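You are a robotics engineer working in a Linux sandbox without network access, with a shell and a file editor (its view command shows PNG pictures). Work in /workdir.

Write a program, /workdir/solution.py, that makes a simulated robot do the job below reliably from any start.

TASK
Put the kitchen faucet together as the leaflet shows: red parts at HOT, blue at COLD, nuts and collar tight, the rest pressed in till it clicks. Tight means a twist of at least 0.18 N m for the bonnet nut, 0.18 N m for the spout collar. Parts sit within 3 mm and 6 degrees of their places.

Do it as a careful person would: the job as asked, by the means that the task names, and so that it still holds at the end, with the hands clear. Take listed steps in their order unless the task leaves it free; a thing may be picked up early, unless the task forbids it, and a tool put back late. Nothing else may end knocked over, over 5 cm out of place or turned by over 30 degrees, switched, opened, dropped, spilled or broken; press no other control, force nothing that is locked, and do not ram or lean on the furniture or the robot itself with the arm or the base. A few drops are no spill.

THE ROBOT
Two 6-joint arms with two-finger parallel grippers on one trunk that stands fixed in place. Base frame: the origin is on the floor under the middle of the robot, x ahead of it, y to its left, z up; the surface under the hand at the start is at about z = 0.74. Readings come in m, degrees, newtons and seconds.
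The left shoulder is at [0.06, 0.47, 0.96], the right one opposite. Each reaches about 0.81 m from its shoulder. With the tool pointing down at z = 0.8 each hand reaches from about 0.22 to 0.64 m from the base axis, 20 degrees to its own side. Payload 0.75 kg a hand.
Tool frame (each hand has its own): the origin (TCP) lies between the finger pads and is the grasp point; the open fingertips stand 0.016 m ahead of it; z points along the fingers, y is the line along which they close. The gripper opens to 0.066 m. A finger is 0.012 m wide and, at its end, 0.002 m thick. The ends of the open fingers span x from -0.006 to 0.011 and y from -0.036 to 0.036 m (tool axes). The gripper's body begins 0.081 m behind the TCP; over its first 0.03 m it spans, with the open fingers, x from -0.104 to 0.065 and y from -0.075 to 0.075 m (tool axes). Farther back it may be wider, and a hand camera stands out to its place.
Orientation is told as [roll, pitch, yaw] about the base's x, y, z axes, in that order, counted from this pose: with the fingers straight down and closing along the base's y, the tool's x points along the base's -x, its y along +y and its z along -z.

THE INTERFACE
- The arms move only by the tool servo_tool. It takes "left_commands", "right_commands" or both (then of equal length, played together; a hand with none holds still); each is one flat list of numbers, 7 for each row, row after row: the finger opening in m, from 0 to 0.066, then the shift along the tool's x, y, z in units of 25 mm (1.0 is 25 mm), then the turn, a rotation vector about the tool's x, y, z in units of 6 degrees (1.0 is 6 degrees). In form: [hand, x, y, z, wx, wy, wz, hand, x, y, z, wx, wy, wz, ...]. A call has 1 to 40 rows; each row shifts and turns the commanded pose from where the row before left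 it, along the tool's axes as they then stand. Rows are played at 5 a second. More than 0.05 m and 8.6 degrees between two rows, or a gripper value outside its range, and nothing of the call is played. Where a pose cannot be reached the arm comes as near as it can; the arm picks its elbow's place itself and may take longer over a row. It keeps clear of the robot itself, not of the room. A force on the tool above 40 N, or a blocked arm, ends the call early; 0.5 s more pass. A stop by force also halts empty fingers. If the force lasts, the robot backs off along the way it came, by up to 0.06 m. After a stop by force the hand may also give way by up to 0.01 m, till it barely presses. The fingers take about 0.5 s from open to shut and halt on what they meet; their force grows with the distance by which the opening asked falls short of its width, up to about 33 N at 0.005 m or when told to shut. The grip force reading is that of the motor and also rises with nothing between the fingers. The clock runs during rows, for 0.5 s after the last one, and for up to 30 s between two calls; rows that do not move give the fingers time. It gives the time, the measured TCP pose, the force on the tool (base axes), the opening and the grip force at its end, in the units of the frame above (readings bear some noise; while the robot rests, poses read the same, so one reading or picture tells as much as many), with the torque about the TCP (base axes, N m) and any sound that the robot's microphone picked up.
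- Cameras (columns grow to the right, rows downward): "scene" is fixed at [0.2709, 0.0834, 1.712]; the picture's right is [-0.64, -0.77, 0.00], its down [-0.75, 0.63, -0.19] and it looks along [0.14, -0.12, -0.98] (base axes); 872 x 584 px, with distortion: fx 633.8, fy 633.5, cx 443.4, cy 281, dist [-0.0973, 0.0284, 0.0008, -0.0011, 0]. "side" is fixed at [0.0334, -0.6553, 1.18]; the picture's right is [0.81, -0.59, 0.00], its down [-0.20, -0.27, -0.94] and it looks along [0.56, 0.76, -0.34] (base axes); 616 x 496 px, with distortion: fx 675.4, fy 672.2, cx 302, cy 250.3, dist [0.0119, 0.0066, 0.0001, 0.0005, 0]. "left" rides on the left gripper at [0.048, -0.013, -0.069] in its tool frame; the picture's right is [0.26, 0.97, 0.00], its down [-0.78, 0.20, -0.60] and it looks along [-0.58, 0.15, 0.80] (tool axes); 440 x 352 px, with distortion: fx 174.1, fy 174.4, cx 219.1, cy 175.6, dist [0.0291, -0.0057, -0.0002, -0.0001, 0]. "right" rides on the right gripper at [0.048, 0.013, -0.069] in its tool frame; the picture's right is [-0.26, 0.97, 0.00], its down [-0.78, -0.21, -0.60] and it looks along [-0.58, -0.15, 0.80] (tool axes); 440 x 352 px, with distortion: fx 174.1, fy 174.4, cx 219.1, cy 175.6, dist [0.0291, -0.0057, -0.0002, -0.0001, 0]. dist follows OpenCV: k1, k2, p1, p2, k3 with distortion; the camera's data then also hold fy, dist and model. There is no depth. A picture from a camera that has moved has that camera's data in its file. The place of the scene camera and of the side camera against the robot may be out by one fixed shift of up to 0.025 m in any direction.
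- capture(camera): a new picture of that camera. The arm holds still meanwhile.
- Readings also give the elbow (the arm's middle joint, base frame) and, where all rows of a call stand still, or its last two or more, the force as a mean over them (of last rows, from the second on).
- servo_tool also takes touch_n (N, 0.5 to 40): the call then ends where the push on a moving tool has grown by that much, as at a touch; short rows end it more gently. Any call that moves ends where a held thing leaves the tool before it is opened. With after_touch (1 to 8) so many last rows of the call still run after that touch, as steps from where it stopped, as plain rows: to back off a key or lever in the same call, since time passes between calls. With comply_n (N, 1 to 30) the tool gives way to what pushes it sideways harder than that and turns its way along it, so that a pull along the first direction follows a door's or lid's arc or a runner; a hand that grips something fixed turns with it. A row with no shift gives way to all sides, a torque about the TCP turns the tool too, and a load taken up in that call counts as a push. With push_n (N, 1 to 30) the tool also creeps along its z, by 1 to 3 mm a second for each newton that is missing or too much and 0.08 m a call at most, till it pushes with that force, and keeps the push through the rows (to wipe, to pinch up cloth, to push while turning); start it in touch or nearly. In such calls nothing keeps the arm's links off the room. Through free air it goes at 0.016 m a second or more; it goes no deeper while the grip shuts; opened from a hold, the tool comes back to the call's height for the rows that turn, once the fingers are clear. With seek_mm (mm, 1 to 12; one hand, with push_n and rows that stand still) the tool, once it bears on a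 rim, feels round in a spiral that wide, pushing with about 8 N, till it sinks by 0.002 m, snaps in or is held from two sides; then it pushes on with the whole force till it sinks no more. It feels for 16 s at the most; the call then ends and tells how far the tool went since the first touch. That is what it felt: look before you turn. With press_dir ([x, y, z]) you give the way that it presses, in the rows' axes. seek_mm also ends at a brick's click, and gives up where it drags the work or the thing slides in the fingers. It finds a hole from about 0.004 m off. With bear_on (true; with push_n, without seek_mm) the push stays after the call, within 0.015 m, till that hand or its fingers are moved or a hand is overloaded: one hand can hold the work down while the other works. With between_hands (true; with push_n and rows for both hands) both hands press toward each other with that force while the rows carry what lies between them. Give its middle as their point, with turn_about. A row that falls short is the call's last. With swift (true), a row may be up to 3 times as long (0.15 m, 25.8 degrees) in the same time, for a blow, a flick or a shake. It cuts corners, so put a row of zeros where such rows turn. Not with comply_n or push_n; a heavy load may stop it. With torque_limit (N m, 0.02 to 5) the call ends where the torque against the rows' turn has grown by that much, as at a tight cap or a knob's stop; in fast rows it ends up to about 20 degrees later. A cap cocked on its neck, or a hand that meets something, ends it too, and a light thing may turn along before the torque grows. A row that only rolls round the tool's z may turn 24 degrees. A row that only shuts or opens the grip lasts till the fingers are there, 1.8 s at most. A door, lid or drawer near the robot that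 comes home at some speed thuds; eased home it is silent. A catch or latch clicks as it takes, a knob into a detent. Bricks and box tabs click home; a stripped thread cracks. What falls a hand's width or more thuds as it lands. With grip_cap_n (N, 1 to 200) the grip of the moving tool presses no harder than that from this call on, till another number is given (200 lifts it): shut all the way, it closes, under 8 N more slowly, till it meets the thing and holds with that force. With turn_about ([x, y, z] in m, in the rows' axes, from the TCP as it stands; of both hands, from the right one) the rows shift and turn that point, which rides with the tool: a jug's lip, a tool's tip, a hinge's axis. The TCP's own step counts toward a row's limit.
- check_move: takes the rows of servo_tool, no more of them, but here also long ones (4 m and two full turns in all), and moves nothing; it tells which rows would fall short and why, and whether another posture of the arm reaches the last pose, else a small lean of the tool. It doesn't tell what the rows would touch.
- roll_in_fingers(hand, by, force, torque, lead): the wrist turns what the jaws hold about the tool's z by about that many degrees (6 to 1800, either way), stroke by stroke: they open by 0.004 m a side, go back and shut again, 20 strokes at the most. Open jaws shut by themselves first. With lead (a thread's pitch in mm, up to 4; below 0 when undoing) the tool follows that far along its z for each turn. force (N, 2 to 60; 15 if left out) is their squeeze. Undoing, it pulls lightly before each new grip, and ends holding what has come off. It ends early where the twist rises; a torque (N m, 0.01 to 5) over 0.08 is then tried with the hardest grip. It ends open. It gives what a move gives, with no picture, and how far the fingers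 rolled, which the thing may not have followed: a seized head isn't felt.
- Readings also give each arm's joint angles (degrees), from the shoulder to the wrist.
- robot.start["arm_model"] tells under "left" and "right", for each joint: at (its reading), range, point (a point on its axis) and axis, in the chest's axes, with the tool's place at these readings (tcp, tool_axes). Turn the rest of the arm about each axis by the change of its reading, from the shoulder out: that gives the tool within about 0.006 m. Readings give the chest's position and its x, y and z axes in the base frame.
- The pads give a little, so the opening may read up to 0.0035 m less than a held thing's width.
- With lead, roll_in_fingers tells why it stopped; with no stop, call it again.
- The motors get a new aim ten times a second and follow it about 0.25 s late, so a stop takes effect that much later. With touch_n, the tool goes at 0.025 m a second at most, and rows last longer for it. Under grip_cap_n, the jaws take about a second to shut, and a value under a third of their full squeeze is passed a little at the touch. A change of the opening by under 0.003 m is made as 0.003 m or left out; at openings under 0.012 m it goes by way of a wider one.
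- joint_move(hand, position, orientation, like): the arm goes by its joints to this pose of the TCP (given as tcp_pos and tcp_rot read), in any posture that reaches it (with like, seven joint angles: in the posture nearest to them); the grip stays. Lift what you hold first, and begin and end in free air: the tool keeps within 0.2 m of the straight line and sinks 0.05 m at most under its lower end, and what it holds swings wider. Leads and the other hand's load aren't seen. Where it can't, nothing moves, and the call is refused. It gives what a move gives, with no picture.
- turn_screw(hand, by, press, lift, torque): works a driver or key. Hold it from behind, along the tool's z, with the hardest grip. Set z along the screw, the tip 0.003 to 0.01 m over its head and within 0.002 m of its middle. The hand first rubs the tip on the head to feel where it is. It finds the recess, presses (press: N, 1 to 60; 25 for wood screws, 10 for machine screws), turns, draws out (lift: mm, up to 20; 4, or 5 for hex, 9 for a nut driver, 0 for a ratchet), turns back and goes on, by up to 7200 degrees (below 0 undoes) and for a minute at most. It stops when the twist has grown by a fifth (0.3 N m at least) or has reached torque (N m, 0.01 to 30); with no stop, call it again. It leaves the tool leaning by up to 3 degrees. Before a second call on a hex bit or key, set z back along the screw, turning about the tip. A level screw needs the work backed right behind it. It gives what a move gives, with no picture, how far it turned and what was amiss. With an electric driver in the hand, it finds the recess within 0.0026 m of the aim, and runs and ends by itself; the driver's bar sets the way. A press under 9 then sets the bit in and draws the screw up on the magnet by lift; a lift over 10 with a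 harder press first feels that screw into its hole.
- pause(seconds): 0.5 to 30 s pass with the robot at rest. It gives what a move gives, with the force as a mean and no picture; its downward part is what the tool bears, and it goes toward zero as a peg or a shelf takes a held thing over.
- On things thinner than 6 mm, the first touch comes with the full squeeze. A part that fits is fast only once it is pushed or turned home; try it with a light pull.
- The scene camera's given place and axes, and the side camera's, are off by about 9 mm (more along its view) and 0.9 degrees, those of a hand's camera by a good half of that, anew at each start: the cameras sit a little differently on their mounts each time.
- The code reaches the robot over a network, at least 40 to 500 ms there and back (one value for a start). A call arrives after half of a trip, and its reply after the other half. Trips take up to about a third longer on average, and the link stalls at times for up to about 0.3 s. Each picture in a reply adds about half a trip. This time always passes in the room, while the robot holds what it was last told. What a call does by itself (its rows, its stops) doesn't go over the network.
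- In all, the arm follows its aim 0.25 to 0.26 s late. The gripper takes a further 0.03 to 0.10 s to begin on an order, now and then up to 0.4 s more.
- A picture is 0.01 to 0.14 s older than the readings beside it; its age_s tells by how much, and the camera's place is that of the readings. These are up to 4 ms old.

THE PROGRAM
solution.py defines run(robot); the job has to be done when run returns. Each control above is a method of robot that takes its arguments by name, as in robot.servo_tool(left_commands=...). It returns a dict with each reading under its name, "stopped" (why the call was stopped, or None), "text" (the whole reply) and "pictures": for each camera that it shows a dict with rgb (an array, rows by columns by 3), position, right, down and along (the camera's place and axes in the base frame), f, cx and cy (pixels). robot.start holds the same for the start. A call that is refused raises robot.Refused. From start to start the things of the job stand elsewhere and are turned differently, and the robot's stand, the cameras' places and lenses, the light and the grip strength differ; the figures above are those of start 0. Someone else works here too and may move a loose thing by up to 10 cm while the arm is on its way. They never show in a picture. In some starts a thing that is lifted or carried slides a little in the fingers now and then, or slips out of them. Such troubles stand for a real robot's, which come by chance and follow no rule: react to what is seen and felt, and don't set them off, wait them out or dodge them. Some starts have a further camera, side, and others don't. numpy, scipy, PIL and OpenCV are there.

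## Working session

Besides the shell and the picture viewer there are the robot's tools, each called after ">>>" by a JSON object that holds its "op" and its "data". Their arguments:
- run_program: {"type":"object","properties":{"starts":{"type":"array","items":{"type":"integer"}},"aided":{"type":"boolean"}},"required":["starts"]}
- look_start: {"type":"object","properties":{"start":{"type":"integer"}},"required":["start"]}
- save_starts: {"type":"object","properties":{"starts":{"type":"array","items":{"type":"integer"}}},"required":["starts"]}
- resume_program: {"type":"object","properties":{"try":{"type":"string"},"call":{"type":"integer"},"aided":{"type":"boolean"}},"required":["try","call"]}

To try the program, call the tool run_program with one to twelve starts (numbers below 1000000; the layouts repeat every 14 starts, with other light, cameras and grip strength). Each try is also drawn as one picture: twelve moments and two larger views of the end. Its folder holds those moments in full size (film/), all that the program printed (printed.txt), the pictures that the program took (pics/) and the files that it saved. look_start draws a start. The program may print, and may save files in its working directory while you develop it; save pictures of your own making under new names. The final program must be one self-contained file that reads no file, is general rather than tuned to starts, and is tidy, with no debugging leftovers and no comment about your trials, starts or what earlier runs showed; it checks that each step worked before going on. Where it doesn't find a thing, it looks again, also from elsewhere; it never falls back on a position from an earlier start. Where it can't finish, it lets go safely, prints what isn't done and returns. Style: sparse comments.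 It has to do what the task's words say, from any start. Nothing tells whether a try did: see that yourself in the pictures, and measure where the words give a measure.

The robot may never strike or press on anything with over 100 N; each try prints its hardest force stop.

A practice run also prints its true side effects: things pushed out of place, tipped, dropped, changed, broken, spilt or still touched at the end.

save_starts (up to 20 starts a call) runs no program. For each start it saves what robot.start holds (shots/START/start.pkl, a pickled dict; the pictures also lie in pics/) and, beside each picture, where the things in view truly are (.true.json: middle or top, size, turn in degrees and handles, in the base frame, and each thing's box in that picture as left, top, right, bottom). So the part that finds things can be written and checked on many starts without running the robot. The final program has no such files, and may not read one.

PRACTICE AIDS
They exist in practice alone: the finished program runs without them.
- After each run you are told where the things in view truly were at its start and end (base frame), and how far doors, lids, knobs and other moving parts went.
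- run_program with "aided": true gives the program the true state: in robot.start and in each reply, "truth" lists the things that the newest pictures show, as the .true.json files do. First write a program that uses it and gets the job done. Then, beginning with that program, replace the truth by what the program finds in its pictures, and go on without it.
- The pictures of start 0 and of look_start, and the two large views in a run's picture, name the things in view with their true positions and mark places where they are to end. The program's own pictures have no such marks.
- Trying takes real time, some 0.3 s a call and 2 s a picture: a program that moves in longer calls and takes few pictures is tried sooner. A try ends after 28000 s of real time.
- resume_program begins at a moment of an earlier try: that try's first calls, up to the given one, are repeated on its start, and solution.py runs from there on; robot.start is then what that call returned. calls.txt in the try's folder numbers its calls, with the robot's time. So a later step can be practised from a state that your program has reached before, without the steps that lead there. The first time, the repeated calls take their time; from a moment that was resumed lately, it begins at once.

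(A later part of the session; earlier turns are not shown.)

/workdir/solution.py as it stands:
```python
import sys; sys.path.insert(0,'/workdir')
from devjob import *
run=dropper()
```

```bash
cd /workdir && ls && wc -l src/* && cat build.sh stub.sh
```

```text
__pycache__
aer.pkl
axes006.pkl
build.sh
cams010.pkl
case.txt
dev.py
devjob.py
e1.py
e2.py
e3.py
e4.py
e5.py
e6.py
ed.py
exp.py
fr.pkl
lg.py
lib.py
mont.py
o.sh
o1.txt
o2.txt
old
pics
plot.py
prep.py
probeA.pkl
runs
sh.py
shots
solution.py
src
start0
stub.sh
t100.py
t101.py
t102.py
t103.py
t104.py
t105.py
t106.py
t107.py
t108.py
t109.py
t110.py
t111.py
t112.py
t113.py
t114.py
t115.py
t116.py
t117.py
t31.py
t32.py
t33.py
t34.py
t35.py
t36.py
t37.py
t38.py
t40.py
t41.py
t42.py
t43.py
t44.py
t45.py
t46.py
t47.py
t48.py
t49.py
t50.py
t51.py
t52.py
t53.py
t54.py
t55.py
t56.py
t57.py
t58.py
t59.py
t60.py
t61.py
t62.py
t63.py
t64.py
t65.py
t66.py
t67.py
t68.py
t69.py
t70.py
t71.py
t72.py
t73.py
t74.py
t75.py
t76.py
t77.py
t78.py
t79.py
t80.py
t81.py
t82.py
t83.py
t84.py
t85.py
t86.py
t87.py
t88.py
t89.py
t90.py
t91.py
t92.py
t93.py
t94.py
t95.py
t96.py
t97.py
t98.py
t99.py
tev.py
util.py
v
   97 src/a_geom.py
  232 src/b_vision.py
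  312 src/c_models.py
  327 src/d_arm.py
  340 src/e_room.py
  696 src/f_job.py
 2004 total
#!/bin/sh
cd /workdir && cat src/*.py > solution.py && python -c "import ast;ast.parse(open('solution.py').read())" && wc -l solution.py
#!/bin/sh
cd /workdir && printf "import sys; sys.path.insert(0,'/workdir')\nfrom devjob import *\nrun=${2:-driver}($1)\n" > solution.py
```

```bash
cd /workdir && cat src/a_geom.py src/b_vision.py
```

```text
"""Puts the kitchen faucet together.

Each hand's camera is calibrated on the faucet's body and on the hand's own fingers, and all poses are kept in the
faucet's frame: its origin is on the floor under the middle port, with HOT toward +y. Parts are found by fitting
their edges, measured again in the fingers, and checked by sight once they are pressed or screwed home."""

import contextlib
import copy
import itertools

import cv2
import numpy as np
from numpy.linalg import inv, norm, solve
from scipy.ndimage import gaussian_filter, median_filter
from scipy.sparse.csgraph import dijkstra
from scipy.spatial.transform import Rotation

MM, DEG = 1e-3, np.pi / 180
UP = np.array([0., 0., 1.])
DOWNWARD = np.diag([-1., 1., -1.])


# ---------------------------------------------------------------- geometry

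def expm(v):
    return cv2.Rodrigues(np.asarray(v, float))[0]


def logm(R):
    return Rotation.from_matrix(R).as_rotvec()


def pose(p=(0, 0, 0), R=np.eye(3)):
    T = np.eye(4)
    T[:3, :3], T[:3, 3] = R, p
    return T


def twist(v):
    return pose(v[:3], expm(v[3:]))


def untwist(T):
    return np.r_[T[:3, 3], logm(T[:3, :3])]


def upright(p, yaw=0.):
    return pose(p, expm(UP * yaw))


def apply(T, P):
    return np.asarray(P) @ T[:3, :3].T + T[:3, 3]


def adjoint(T):
    """Carries a small twist from T's own frame to the outer one."""
    R = T[:3, :3]
    return np.block([[R, np.cross(T[:3, 3], R.T).T], [np.zeros((3, 3)), R]])


def nearest_rotation(columns):
    u, _, v = np.linalg.svd(np.array(columns, float).T)
    return u @ v


def spread(mm, deg):
    """Covariance of a pose from its standard deviations."""
    return np.diag(np.r_[np.ones(3) * mm * MM, np.ones(3) * deg * DEG] ** 2)


def wrap(a, period=2 * np.pi):
    return (a + period / 2) % period - period / 2


def first(items):
    return items[0]


def heading(a):
    return np.array([np.cos(a), np.sin(a), 0.])


def bearing(d):
    return np.arctan2(d[1], d[0])


def yaw_of(T):
    return np.arctan2(T[1, 0] - T[0, 1], T[0, 0] + T[1, 1])


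def tilt_of(T):
    return np.arctan2(norm(T[:2, 2]), T[2, 2])


def hand_pose(p, azimuth, lean=0.):
    """Tool pose with the fingers down, leaning toward the azimuth."""
    return pose(p, expm(UP * azimuth) @ expm([0, -lean, 0]) @ DOWNWARD)


# ---------------------------------------------------------------- edge fitting

ANY, RED, BLUE, BRASS, GREY, DARK, WHITE = range(7)
HUES = np.array([[0, 0, 0], [1, -.7, -.3], [-.8, 0, .8], [.45, .45, -.9], [-.8, 0, .8],
                 [-.33, -.33, -.33], [.33, .33, .33]])


class Picture:
    def __init__(self, data):
        self.rgb = cv2.GaussianBlur(data["rgb"].astype(np.float32), (0, 0), .6)
        self.f = np.array([data["f"], data.get("fy", data["f"])])
        self.centre = np.array([data["cx"], data["cy"]])
        self.dist = np.array(data.get("dist", np.zeros(5)))
        self.T = pose(data["position"], nearest_rotation([data[k] for k in ("right", "down", "along")]))
        self.free = np.ones(self.rgb.shape[:2], np.uint8)

    def slopes(self, blur):
        """Gradients of the tint and of the brightness, along the columns and the rows."""
        known = self.__dict__.setdefault("known", {})
        if blur not in known:
            image = cv2.GaussianBlur(self.rgb, (0, 0), blur)
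            light = image.mean(2, keepdims=True) + 10
            known[blur] = [cv2.Sobel(np.dstack([image / light, np.log(light)]), cv2.CV_32F, *d) / 8 for d in ((1, 0), (0, 1))]
        return known[blur]

    def pixels(self, X):
        n = np.clip(X[..., :2] / np.maximum(X[..., 2:], 1e-4), -1.9, 1.9)
        x, y, k = n[..., 0], n[..., 1], self.dist
        r = x * x + y * y
        g = 1 + r * (k[0] + r * k[1])
        return np.stack([x * g + 2 * k[2] * x * y + k[3] * (r + 2 * x * x),
                         y * g + 2 * k[3] * x * y + k[2] * (r + 2 * y * y)], -1) * self.f + self.centre

    def shows(self, X, u):
        h, w = self.free.shape
        i, j = np.round(u[..., 1]).astype(int), np.round(u[..., 0]).astype(int)
        inside = (X[..., 2] > .008) & (i > 1) & (j > 1) & (i < h - 2) & (j < w - 2)
        return inside & (self.free[np.clip(i, 0, h - 1), np.clip(j, 0, w - 1)] > 0)

    def sees(self, P):
        """Tells which points in the outer frame it shows from near enough."""
        X = apply(inv(self.T), P)
        return self.shows(X, self.pixels(X)) & (norm(X, axis=-1) < .5)

    def sample(self, u, image=None):
        u = u.astype(np.float32)
        return cv2.remap(self.rgb if image is None else image, u[..., 0], u[..., 1],
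                         cv2.INTER_LINEAR, borderMode=cv2.BORDER_REPLICATE)

    def cover(self, X, margin=3):
        """Marks the hull of points in the camera's frame as hidden."""
        hull = cv2.convexHull(np.round(self.pixels(X)).astype(np.int32))
        cv2.fillConvexPoly(self.free, hull, 0)
        cv2.polylines(self.free, [hull], True, 0, 2 * margin)

    def project(self, T, edges):
        """Pixels, outward normals and visibility of edge points."""
        P, tangent, outward, _ = edges
        X = apply(T, P)
        u = self.pixels(X)
        t, o = (self.pixels(apply(T, P + 1e-4 * d)) - u for d in (tangent, outward))
        n = np.c_[t[:, 1], -t[:, 0]] / (norm(t, axis=1)[:, None] + 1e-12)
        return u, n * np.where((n * o).sum(1) < 0, -1, 1)[:, None], self.shows(X, u)

    def probe(self, u, n, kind, reach):
        """Offset along each normal to the likeliest edge, and its weight."""
        s = np.arange(-reach - 1, reach + 1.01, .5)
        side = np.c_[-n[:, 1], n[:, 0]]
        line = sum(self.sample(u[:, None] + n[:, None] * s[:, None] + a * side[:, None]) for a in (-1, 0, 1)) / 3
        light = line.mean(2)
        step = (line[:, :-2] - line[:, 2:]) / (light.mean(1)[:, None, None] + 15)
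        tint = line / (light[..., None] + 10)
        along = lambda g: np.maximum(np.einsum("nsc,nc->ns", g, HUES[kind]), 0)
        e = np.where(np.isin(kind, (RED, BLUE, DARK, WHITE))[:, None], along(step), norm(step, axis=2) / 1.7)
        if reach > 2.5:
            e = np.where(((kind > ANY) & (kind < DARK))[:, None], along(tint[:, :-2] - tint[:, 2:]), e)
        peak = (e[:, 1:-1] >= e[:, :-2]) & (e[:, 1:-1] > e[:, 2:])
        score = peak * np.sqrt(e[:, 1:-1]) * np.exp(-(s[2:-2] / reach) ** 2)
        i, j = np.arange(len(u)), score.argmax(1) + 1
        a, b, c = e[i, j - 1], e[i, j], e[i, j + 1]
        offset = s[j + 1] + .5 * np.clip(.5 * (a - c) / np.minimum(a - 2 * b + c, -1e-9), -.5, .5)
        return offset, (score.max(1) > 0) * b ** 2 / (b ** 2 + .05 ** 2)


class Fit:
    """Fits a model's edges to views, given as pairs of a picture and its camera's pose.

    T is the model's pose and cov how far it may be off, in its own frame."""

    def __init__(self, views, model, T, cov, reaches=(4, 3, 2, 1.5, 1.5)):
        x, prior = np.zeros(6), inv(cov)
        self.T, self.info, self.quality, self.support = T, np.zeros((6, 6)), 0., 0.
        for reach in reaches:
            found = [self.match(pic, inv(camera) @ T, x, model, reach) for pic, camera in views]
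            found = [f for f in found if f]
            if not found:
                return
            misses = lambda x: np.concatenate([f[0](x) for f in found])
            weight = np.concatenate([f[1] for f in found])
            r, sigma, step = misses(x), max(.3, reach / 4), np.zeros(6)
            J = np.stack([(misses(x + e * 1e-5) - r) / 1e-5 for e in np.eye(6)], 1)
            for power in (1, 1, 2, 2):
                w = weight / (1 + ((r + J @ step) / sigma) ** 2) ** power / (2 * sigma) ** 2
                H = J.T @ (J * w[:, None])
                step = -solve(H + prior, J.T @ (w * r) + prior @ x)
            x = x + step
        hits = weight * (abs(misses(x)) < .8)
        self.T, self.info, self.quality, self.support = T @ twist(x), H, hits.mean(), hits.sum()

    @property
    def score(self):
        return self.quality * self.support

    @staticmethod
    def match(pic, T, x, model, reach):
        edges = model(inv(T @ twist(x))[:3, 3])
        u, n, ok = pic.project(T @ twist(x), edges)
        if ok.sum() < 8:
            return None
        P, u, n = edges[0][ok], u[ok], n[ok]
        offset, weight = pic.probe(u, n, edges[3][ok], reach)
        target = u + n * offset[:, None]
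        return lambda x: ((pic.pixels(apply(T @ twist(x), P)) - target) * n).sum(1), weight


def evidence(pic, T, model, moves, blur, most):
    """Edge evidence for a model at T in the camera's frame after each of the moves."""
    edges = model(inv(T)[:3, 3])
    edges = [e[::len(e) // most + 1] for e in edges]
    n, kind = pic.project(T, edges)[1], edges[3]
    tinted = (kind > ANY) & (kind < DARK)
    mix = np.c_[HUES[kind] * tinted[:, None], np.where(kind == DARK, -.5, .5) * ~tinted]
    scores = []
    for chunk in np.array_split(T @ moves, len(moves) // 2000 + 1):
        X = (edges[0] @ chunk[:, :3, :3].transpose(0, 2, 1) + chunk[:, None, :3, 3]).astype(np.float32)
        u = pic.pixels(X)
        gx, gy = (np.einsum("mnc,nc->mn", pic.sample(u, slope), mix) for slope in pic.slopes(blur))
        across, along = -gx * n[:, 0] - gy * n[:, 1], abs(gx * n[:, 1] - gy * n[:, 0])
        across, along = np.where(kind == ANY, abs(across) / 2, across), np.where(kind == ANY, along / 2, along / 4)
        gain = np.sqrt(np.clip(across, 0, .1)) - np.sqrt(np.minimum(along, .1)) - .01
        scores.append((gain * pic.shows(X, u)).mean(1))
    return np.concatenate(scores)


def peaks(poses, scores, count, apart):
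    """The best of the poses, each some way off the others."""
    scores = scores.copy()
    for _ in range(min(count, len(scores))):
        best = poses[scores.argmax()]
        yield best
        scores[(abs(poses - best)[:, :3] / [20 * apart, 20 * apart, 20 * apart, apart]).max((1, 2)) < 1] = -np.inf


def search(views, model, T, cov, moves, tries=3, blur=1., reaches=(3, 2, 1.5, 1.5)):
    """The best fit among the most promising of the moves."""
    scores = sum(evidence(pic, inv(camera) @ T, model, moves, blur, 400) for pic, camera in views)
    fits = [Fit(views, model, T @ move, cov, reaches) for move in peaks(moves, scores, tries, 3 * MM)]
    return max(fits, key=lambda f: f.score)


def scan(pics, model, low, high, z, yaws, count):
    """Likely poses of an upright model in a rectangle, by all the pictures that show it."""
    poses, scores, tile = [], [], .064
    shifts = lattice(*[np.arange(-.03, .031, .004)] * 2, [0], [0])
    for x, y in itertools.product(*(np.arange(a + tile / 2, b + tile / 2, tile) for a, b in zip(low, high))):
        near = [pic for pic in pics if pic.sees(shifts[::51, :3, 3] + [x, y, z]).any()]
        for yaw in yaws if near else []:
            T, moves = upright([x, y, z], yaw), upright([0, 0, 0], -yaw) @ shifts @ upright([0, 0, 0], yaw)
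            poses.append(T @ moves)
            total = sum(evidence(pic, inv(pic.T) @ T, model, moves, 1.5, 48) for pic in near)
            scores.append(total / np.sqrt(len(near) + 1))
    return list(peaks(np.concatenate(poses), np.concatenate(scores), count, .02)) if poses else []


def lattice(*ranges):
    """All moves by x, y, z and yaw from four lists."""
    x, y, z, a = (g.ravel() for g in np.meshgrid(*ranges))
    moves = np.tile(np.eye(4), (len(x), 1, 1))
    moves[:, :3, 3] = np.c_[x, y, z]
    moves[:, :2, :2] = np.c_[np.cos(a), -np.sin(a), np.sin(a), np.cos(a)].reshape(-1, 2, 2)
    return moves


def span(half, step):
    n = int(round(half / step))
    return np.arange(-n, n + 1) * step


# A model maps the eye's place to its visible edges: points, tangents, outward directions, kinds.

def segment(a, b, outward, kind, step=2 * MM):
    a, b = np.array(a, float), np.array(b, float)
    n = max(1, int(norm(b - a) / step + .437))
    P = a + (b - a) * (np.arange(n)[:, None] + .5) / n
    return P, np.tile((b - a) / norm(b - a), (n, 1)), np.tile(outward, (n, 1)), np.full(n, kind)


def ring(centre, r, kind, n=32):
    a = np.arange(n) * 2 * np.pi / n
    out = np.c_[np.cos(a), np.sin(a), 0 * a]
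    return centre + r * out, np.cross(UP, out), out, np.full(n, kind)


def flanks(centre, r, z0, z1, eye, kind):
    d = eye[:2] - centre[:2]
    if norm(d) < 1.1 * r:
        return []
    outs = [heading(bearing(d) + s * np.arccos(r / norm(d))) for s in (1, -1)]
    return [segment(centre + r * o + z0 * UP, centre + r * o + z1 * UP, o, kind) for o in outs]


def joined(pieces):
    return [np.concatenate(x) for x in zip(*pieces)]


def placed(T, edges):
    return apply(T, edges[0]), edges[1] @ T[:3, :3].T, edges[2] @ T[:3, :3].T, edges[3]


def behind_cylinder(P, eye, centre, r, z0, z1):
    d, q = eye - P + 1e-9, P - centre
    a, b, c = (d[:, :2] ** 2).sum(1), (q * d)[:, :2].sum(1), (q[:, :2] ** 2).sum(1) - r * r
    root = np.sqrt(np.maximum(b * b - a * c, 0))
    ends = np.sort((np.array([z0, z1]) - q[:, 2:]) / d[:, 2:])
    return np.minimum(np.minimum((root - b) / a, ends[:, 1]), 1) > np.maximum(np.maximum(-(root + b) / a, ends[:, 0]), 0)


def behind_box(P, eye, low, high):
    a, b = ((np.array(c) - P) / (eye - P + 1e-9) for c in (low, high))
    return np.minimum(np.maximum(a, b).min(-1), 1) > np.maximum(np.minimum(a, b).max(-1), 0)
```

```bash
cd /workdir && cat src/c_models.py
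```

```text
# ---------------------------------------------------------------- shapes

TABLE, SLAB, DECK, PORT_TOP = .74, .7908, .8098, .835
SLAB_BOX, DECK_BOX = (np.array([(-x, -y, 0), (x, y, z)]) for x, y, z in ((.0643, .159, SLAB), (.031, .135, DECK)))
TUNNEL = (-1, -.11, 0), (1, .11, SLAB - .021)  # the slab stands on two runners
BENCH, SHELF = ((-.27, -.35), (.12, .34)), np.array([.03, .36])
HOT, MIDDLE, COLD = (np.array([0, y, 0.]) for y in (.1016, 0, -.1016))
PORTS = [(HOT, 13.95 * MM, 10.13 * MM), (MIDDLE, 15.45 * MM, 12.2 * MM), (COLD, 13.95 * MM, 10.13 * MM)]


def rectangle(x0, x1, y0, y1, z):
    corners = np.array([(x0, y0, z), (x1, y0, z), (x1, y1, z), (x0, y1, z)])
    for a, b in zip(corners, np.roll(corners, 1, 0)):
        yield a, b, (a + b) / 2 - corners.mean(0)


def faucet_body(eye):
    pieces = []
    for a, b, out in rectangle(*SLAB_BOX.T[:2].ravel(), SLAB):
        drop = .02 * UP * ((eye - a) @ out > 0)
        pieces.append(segment(a - drop, b - drop, out / 20 - drop, GREY, 5 * MM))
    for s, kind in ((1, RED), (-1, BLUE)):
        pieces += [segment(*side, kind, 2.5 * MM) for side in rectangle(-.05875, -.03673, s * .0766, s * .1266, SLAB)]
    for centre, outer, bore in PORTS:
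        top = centre + PORT_TOP * UP
        rim = ring(top, outer, BRASS)
        rim[3][rim[2] @ (eye - top) > outer] = ANY
        pieces += [rim, ring(top, bore, ANY)] + flanks(centre, outer, DECK + .003, PORT_TOP - .002, eye, BRASS)
    edges = joined(pieces)
    hidden = behind_box(edges[0], eye, DECK_BOX[0] + SLAB * UP, DECK_BOX[1] + MM * UP)
    for centre, outer, _ in PORTS:
        hidden |= behind_cylinder(edges[0], eye, centre, outer - .4 * MM, SLAB, PORT_TOP - .4 * MM)
    return [e[~hidden] for e in edges]


def finger_section(width, side, back):
    """Corners of a finger's cross-section, so many mm behind its tip."""
    front, rear = 8.33 + .2 * back, -1.5 - .359 * back
    inner, outer = (side * (width / 2 / MM + y) for y in (.101 * back, 1.71 + .448 * back))
    return np.c_[[front, front, rear, rear], [inner, outer, outer, inner], np.full(4, 15.8 - back)] * MM


def fingers(width):
    def model(eye):
        pieces = []
        for side in (1, -1):
            tip, near, far = (finger_section(width, side, back) for back in (0, 22, 45))
            faces = side * np.cross(near - tip, np.roll(tip, -1, 0) - tip)
            faces /= norm(faces, axis=1)[:, None]
            seen = ((eye - tip) * faces).sum(1) > 0
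            for i in range(4):
                if seen[i] != seen[i - 1]:
                    pieces.append(segment(tip[i], (near if i in (1, 2) else far)[i], faces[i] + faces[i - 1], DARK, 1.5 * MM))
                if seen[i]:
                    pieces.append(segment(tip[i], tip[(i + 1) % 4], UP, DARK))
        return joined(pieces)
    return model


def gripper_hulls(width):
    for side in (1, -1):
        yield np.r_[finger_section(width, side, 0), finger_section(width, side, 72)]
        yield np.array([(x, side * (width / 2 + y), z) for x in (-.03, .021)
                        for y, z in ((.008, -.036), (.026, -.036), (.036, -.05), (.036, -.075), (.01, -.075))])
    yield np.array(list(itertools.product((-.1, .0), (-.075, .075), (-.069, -.072))))


def grid(low, high, step):
    return np.array(list(itertools.product(*(np.linspace(a, b, int((b - a) / step) + 2) for a, b in zip(low, high)))))


GRIPPER_BODY = np.concatenate([grid(*box) for box in (
    ((-30, -76, -105), (26, 76, -80), 14), ((-116, -26, -137), (-60, 26, -96), 14), ((-60, -16, -135), (-30, 16, -105), 17),
    ((26, -27, -92), (66, 27, -62), 14), ((-35, -35, -230), (35, 35, -105), 24))]) * MM


def gripper_points(width):
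    blades = [finger_section(width, side, back) for side in (1, -1) for back in (0, 4, 9, 15, 22, 30, 40, 50)]
    knuckle = grid((-.03, width / 2 + .008, -.075), (.021, width / 2 + .032, -.042), .018)
    return np.concatenate([GRIPPER_BODY, knuckle, knuckle * [1, -1, 1], *blades, *((b + np.roll(b, 1, 0)) / 2 for b in blades)])


def outside(excess):
    """Signed distance from a box, given how far a point exceeds it along each axis."""
    return norm(np.maximum(excess, 0), axis=-1) + np.minimum(excess.max(-1), 0)


def box_distance(P, low, high):
    return outside(np.maximum(np.array(low) - P, P - high))


def cylinder_distance(P, r, z0, z1):
    return outside(np.c_[norm(P[:, :2], axis=1) - r, np.maximum(z0 - P[:, 2], P[:, 2] - z1)])


NEAR, ROUND, FAR = 1, 0, -1


class Part:
    """A round part, in mm from its foot: solids (radius, from, to), rims (radius, height, kind, side),
    walls and coloured bands (radius, from, to, kind), and the bore's radius at the foot and at the top."""

    period, tilt, rest = 0., 0., np.eye(4)

    def __init__(self, name, solids, rims, walls=(), bands=(), bores=()):
        self.name, self.solids, self.bores = name, np.array(solids) * MM, np.array(bores) * MM
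        self.rims = [(r * MM, z * MM, kind, side) for r, z, kind, side in rims]
        self.walls, self.bands = ([(r * MM, z0 * MM, z1 * MM, kind) for r, z0, z1, kind in each] for each in (walls, bands))
        self.radius, _, self.height = self.solids.max(0)
        self.points = np.concatenate(self.hulls())

    def pieces(self, eye):
        for r, z, kind, side in self.rims:
            rim = ring(z * UP, r, kind, 16 + 2 * int(r / MM))
            yield [e[side * (rim[2] @ eye - r) >= 0] for e in rim]
        for r, z0, z1, kind in self.walls:
            yield from flanks(np.zeros(3), r, z0, z1, eye, kind)
        yield from self.limbs(eye)

    def limbs(self, eye):
        return []

    def stripes(self, eye):
        for r, z0, z1, kind in self.bands:
            for z, end in ((z0, -UP), (z1, UP)):
                P, tangent, out, kinds = ring(z * UP, r, kind, 48)
                yield [e[out @ eye > r] for e in (P, tangent, np.tile(end, (48, 1)), kinds)]

    def hides(self, P, eye):
        cores = self.solids + np.array([-.5, .3, -1.5]) * MM
        return np.any([behind_cylinder(P, eye, np.zeros(3), *core) for core in cores], 0)

    def hulls(self):
        return [np.r_[ring(z0 * UP, r, 0, 12)[0], ring(z1 * UP, r, 0, 12)[0]] for r, z0, z1 in self.solids]

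    def distance(self, P):
        return np.min([cylinder_distance(P, *solid) for solid in self.solids], 0)

    def __call__(self, eye):
        edges = joined(self.pieces(eye))
        seen = ~self.hides(edges[0], eye)
        return [e[seen] for e in edges]


class Handle(Part):
    """A cross handle, whose balls and spokes show edges of some kind at some radii."""

    period = np.pi / 2
    balls = [23.8 * MM * heading(a) + 22 * MM * UP for a in np.arange(4) * np.pi / 2]

    def __init__(self, ball, spoke, kind):
        super().__init__("cross handle", [(14.3, 0, 2), (11, 2, 32.1)], [(11, 32.1, GREY, ROUND), (4.5, 31.3, ANY, ROUND)])
        self.ball, self.spoke, self.kind = ball * MM, spoke * MM, kind

    def limbs(self, eye):
        for ball in self.balls:
            out = ball * [1, 1, 0] / norm(ball[:2])
            across = np.cross(out, eye - ball) / norm(np.cross(out, eye - ball))
            for side in (across, -across):
                end = ball + self.spoke * side
                yield segment(end - .012 * out, end - .005 * out, side, self.kind, 1.5 * MM)
            along = np.cross(eye - ball, across) / norm(eye - ball)
            a = np.radians(np.arange(-120, 121, 24))[:, None]
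            rim = np.cos(a) * along + np.sin(a) * across
            yield ball + self.ball * rim, np.cos(a) * across - np.sin(a) * along, rim, np.full(len(a), self.kind)

    def hulls(self):
        cube = np.array(list(itertools.product((-.005, .005), repeat=3)))
        return super().hulls() + [np.r_[ball + cube, ball * [0, 0, 1] + cube] for ball in self.balls]

    def distance(self, P):
        return np.minimum(super().distance(P), cylinder_distance(P, .029, .017, .027))


class Spout(Part):
    """The gooseneck, with its outlet toward -x."""

    period, tube, seal, bend, shoulder, outlet = 2 * np.pi, .0089, .0203, .055, .1515, np.array([-.11, 0, 0])

    def __init__(self, name, lowest):
        a = np.linspace(0, np.pi, 50)[:, None]
        rise = np.arange(lowest, self.shoulder, .003)[:, None]
        self.line = np.r_[rise * UP, self.bend * (np.cos(a) - 1) * [1, 0, 0] + (self.shoulder + self.bend * np.sin(a)) * UP,
                          self.outlet + np.arange(.148, .131, -.003)[:, None] * UP]
        super().__init__(name, [(8.9, 0, 217)], [])

    def pieces(self, eye):
        along = np.gradient(self.line, axis=0)
        along /= norm(along, axis=1)[:, None]
        toward = eye - self.line
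        toward -= along * (toward * along).sum(1)[:, None]
        far = norm(toward, axis=1)[:, None]
        k = np.minimum(self.tube / far, .9)
        for side in (1, -1):
            out = (side * np.cross(along, toward) * np.sqrt(1 - k * k) + k * toward) / far
            yield self.line + self.tube * out, along, out, np.full(len(out), ANY)
        yield from flanks(self.outlet, .0108, .114, .129, eye, ANY)

    def slip(self, pic, T):
        """How far up from a pose, in the camera's frame, the upper O-ring puts the spout. Unseen, it's below the picture."""
        z = np.arange(-.03, .05, .0005)
        near = np.array([heading(bearing(inv(T)[:3, 3]) + a) for a in span(.6, .3)])
        X = apply(T, self.tube * near[:, None] + z[:, None] * UP)
        u = pic.pixels(X)
        shown, light = pic.shows(X, u)[2], np.log(pic.sample(u).mean((0, 2)) + 10)
        step = (np.roll(light, -2) - np.roll(light, 2)) * shown
        edges = z[2:-2][(step > np.maximum(np.roll(step, -1), .3))[2:-2] & (step >= np.roll(step, 1))[2:-2]]
        return (edges.max() if len(edges) else z[shown.argmax()] - .005) - self.seal

    def hides(self, P, eye):
        return np.zeros(len(P), bool)

    def hulls(self):
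        line = np.r_[np.zeros((1, 3)), self.line[::5], [self.outlet + .122 * UP]]
        ball = np.r_[np.eye(3), -np.eye(3)] * .011
        return [np.r_[a + ball, b + ball] for a, b in zip(line, line[1:])]

    def distance(self, P):
        x, z = P[:, 0] + self.bend, P[:, 2] - self.shoulder
        legs = np.minimum(np.hypot(x - self.bend, np.maximum(-P[:, 2], 0)),
                          np.hypot(x + self.bend, np.maximum(.122 - P[:, 2], 0)))
        return np.hypot(np.where(z > 0, np.hypot(x, z) - self.bend, legs), P[:, 1]) - .011


class Stance:
    """A way in which a part can lie on the table. Rest is its pose over the place where it lies."""

    def __init__(self, shape, kinds, tilt, spin=0):
        self.shape, self.kinds, self.height = shape, kinds, shape.height
        self.tilt, self.period = tilt * DEG, 2 * np.pi if tilt % 180 else shape.period
        R = expm([0, self.tilt, 0]) @ expm(UP * spin * DEG * bool(shape.period))
        x, _, z = R @ shape.points.T
        self.rest = pose([-(x.min() + x.max()) / 2, 0, -z.min()], R)

    def __call__(self, eye):
        eye, pieces = apply(inv(self.rest), eye), []
        for (r, z0, z1), kind in zip(self.shape.solids, self.kinds):
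            pieces += flanks(np.zeros(3), r, z0, z1, eye, kind)
            for z, end in ((z0, -UP), (z1, UP)):
                P, tangent, out, kinds = ring(z * UP, r, kind, 16 + 2 * int(r / MM))
                pieces.append([e[(out @ eye > r) | ((eye - z * UP) @ end > 0)] for e in (P, tangent, out + end, kinds)])
        ends = zip(self.shape.bores, (0, self.shape.height), (-UP, UP))
        pieces += [ring(z * UP, r, ANY, 16 + 2 * int(r / MM)) for r, z, end in ends if (eye - z * UP) @ end > 0]
        edges = joined([*pieces, *self.shape.limbs(eye)])
        edges[3][self.shape.hides(edges[0], 2 * edges[0] - eye)] = ANY
        edges = joined([edges, *self.shape.stripes(eye)])
        seen = ~self.shape.hides(edges[0], eye)
        return placed(self.rest, [e[seen] for e in edges])


class Board:
    """A wooden block that parts come in."""

    period, tilt, rest = 2 * np.pi, 0., np.eye(4)

    def __init__(self, name, x, y, z):
        self.name, self.box = name, np.array([(-x, -y, 0), (x, y, z)]) * MM

    def distance(self, P):
        return box_distance(P, *self.box)

    def __call__(self, eye):
        return joined(segment(*side, ANY, 5 * MM) for side in rectangle(*self.box.T[:2].ravel(), self.box[1, 2]))


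def cartridge(name, colour):
    return Part(name, [(10, 0, 25), (12.45, 25, 28), (8.2, 28, 40), (3.9, 40, 56)],
                [(3.25, 56, ANY, ROUND), (8, 38.4, colour, FAR), (8.2, 28, colour, NEAR), (3.9, 40, ANY, NEAR),
                 (12.45, 28, ANY, ROUND), (12.45, 25, ANY, NEAR)],
                [(3.9, 41, 55, ANY), (8.2, 29, 38, colour), (10, 15, 24, ANY)],
                [(10, 4, 7, colour), (10, 17, 20, colour), (8.2, 28.3, 39.7, colour)])


def button(name, colour):
    return Part(name, [(3.5, 0, 5), (9.1, 5, 14)], [(9, 14, colour, FAR), (9, 5, colour, NEAR)], [(9.1, 6, 13, colour)])


RED_CARTRIDGE, BLUE_CARTRIDGE = cartridge("red cartridge", RED), cartridge("blue cartridge", BLUE)
RED_BUTTON, BLUE_BUTTON = button("red button", RED), button("blue button", BLUE)
NUT = Part("bonnet nut", [(17, 16, 18.2), (18.9, 0, 16)],
           [(17, 18.2, ANY, ROUND), (8.55, 16.8, ANY, ROUND), (18.9, 1.2, BRASS, NEAR)], [(18.9, 2, 15, BRASS)], bores=(14.4, 8.55))
COLLAR = Part("spout collar", [(18.5, 23, 25.1), (20.4, 0, 23)], [(18.45, 25.1, GREY, ROUND), (9.72, 23.95, ANY, ROUND)],
              bores=(15.9, 9.72))
HANDLE, RAISED_HANDLE = Handle(4.8, 2.8, GREY), Handle(5.9, 3.9, ANY)  # near the table, the chrome's outline mirrors the wood
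BUSHING = Part("spout bushing", [(12, 0, 20), (13.6, 20, 29)],
               [(13.5, 29, WHITE, FAR), (13.3, 29, ANY, NEAR), (9.1, 29, DARK, ROUND), (13.6, 20, ANY, NEAR)],
               [(13.6, 21, 28, ANY)])
SPOUT, BARE_SPOUT = Spout("spout", .05), Spout("spout", .003)
SPOUT_BOARD, CARTRIDGE_BOARD = Board("spout board", 95, 36, 44), Board("cartridge board", 102, 40, 18)

# How many there are of each shape, the holes in the boards that parts come in, and where to look first for the others.
STOCK = {CARTRIDGE_BOARD: 1, SPOUT_BOARD: 1, SPOUT: 1, NUT: 2, COLLAR: 1, HANDLE: 2,
         BUSHING: 1, RED_CARTRIDGE: 1, BLUE_CARTRIDGE: 1, RED_BUTTON: 1, BLUE_BUTTON: 1}
HOLES = {SPOUT: (SPOUT_BOARD, (.075, .018, .002)), BUSHING: (SPOUT_BOARD, (-.076, -.016, .024)),
         RED_CARTRIDGE: (CARTRIDGE_BOARD, (-.072, 0, .004)), BLUE_CARTRIDGE: (CARTRIDGE_BOARD, (-.017, 0, .004)),
         RED_BUTTON: (CARTRIDGE_BOARD, (.033, 0, .013)), BLUE_BUTTON: (CARTRIDGE_BOARD, (.078, 0, .013))}
ZONES = {CARTRIDGE_BOARD: ((-.2, .15), (.11, .34)), SPOUT_BOARD: ((-.14, -.33), (.11, -.14)), HANDLE: ((-.27, -.35), (-.04, .34))}
# A part's stances on level ground, some more for when it leans on something, and the tilts from which it drops nearer to upright.
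STANCES = {shape: [Stance(shape, kinds, tilt) for tilt in tilts] for shape, kinds, tilts in (
    (BUSHING, (GREY, GREY), (0, 85, 180)), (NUT, (BRASS, BRASS), (0, 90, 180)), (COLLAR, (GREY, GREY), (0, 90, 180)),
    (RED_CARTRIDGE, (ANY, ANY, RED, ANY), (0, 84)), (BLUE_CARTRIDGE, (ANY, ANY, BLUE, ANY), (0, 84)),
    (RED_BUTTON, (RED, RED), (0, 41, 90, 180)), (BLUE_BUTTON, (BLUE, BLUE), (0, 41, 90, 180)))}
STANCES[HANDLE] = [HANDLE] + [Stance(HANDLE, (GREY, GREY), *angles) for angles in ((45, 11), (45, -11), (56, 45), (180, 0))]
LEANINGS = {shape: [Stance(shape, stances[1].kinds, tilt, spin) for tilt in (30, 60, 120, 150)
                    for spin in (0, 45)[:1 + (shape is HANDLE)]] for shape, stances in STANCES.items()}
BRINKS = {shape: [Stance(shape, (), tilt, 45 * (tilt > 45)) for tilt in tilts] for shape, tilts in (
    (BUSHING, (16, 115)), (NUT, (25, 102)), (COLLAR, (22, 106)), (HANDLE, (18, 92)),
    (RED_CARTRIDGE, (8,)), (BLUE_CARTRIDGE, (8,)), (RED_BUTTON, (110,)), (BLUE_BUTTON, (110,)))}
# How a part's colour differs from the wood's, if not by being bluer.
TINTS = {RED_CARTRIDGE: (1, -1, 0), RED_BUTTON: (1, -1, 0), NUT: (0, 1, -1), BUSHING: (-.7, .3, 1)}
```

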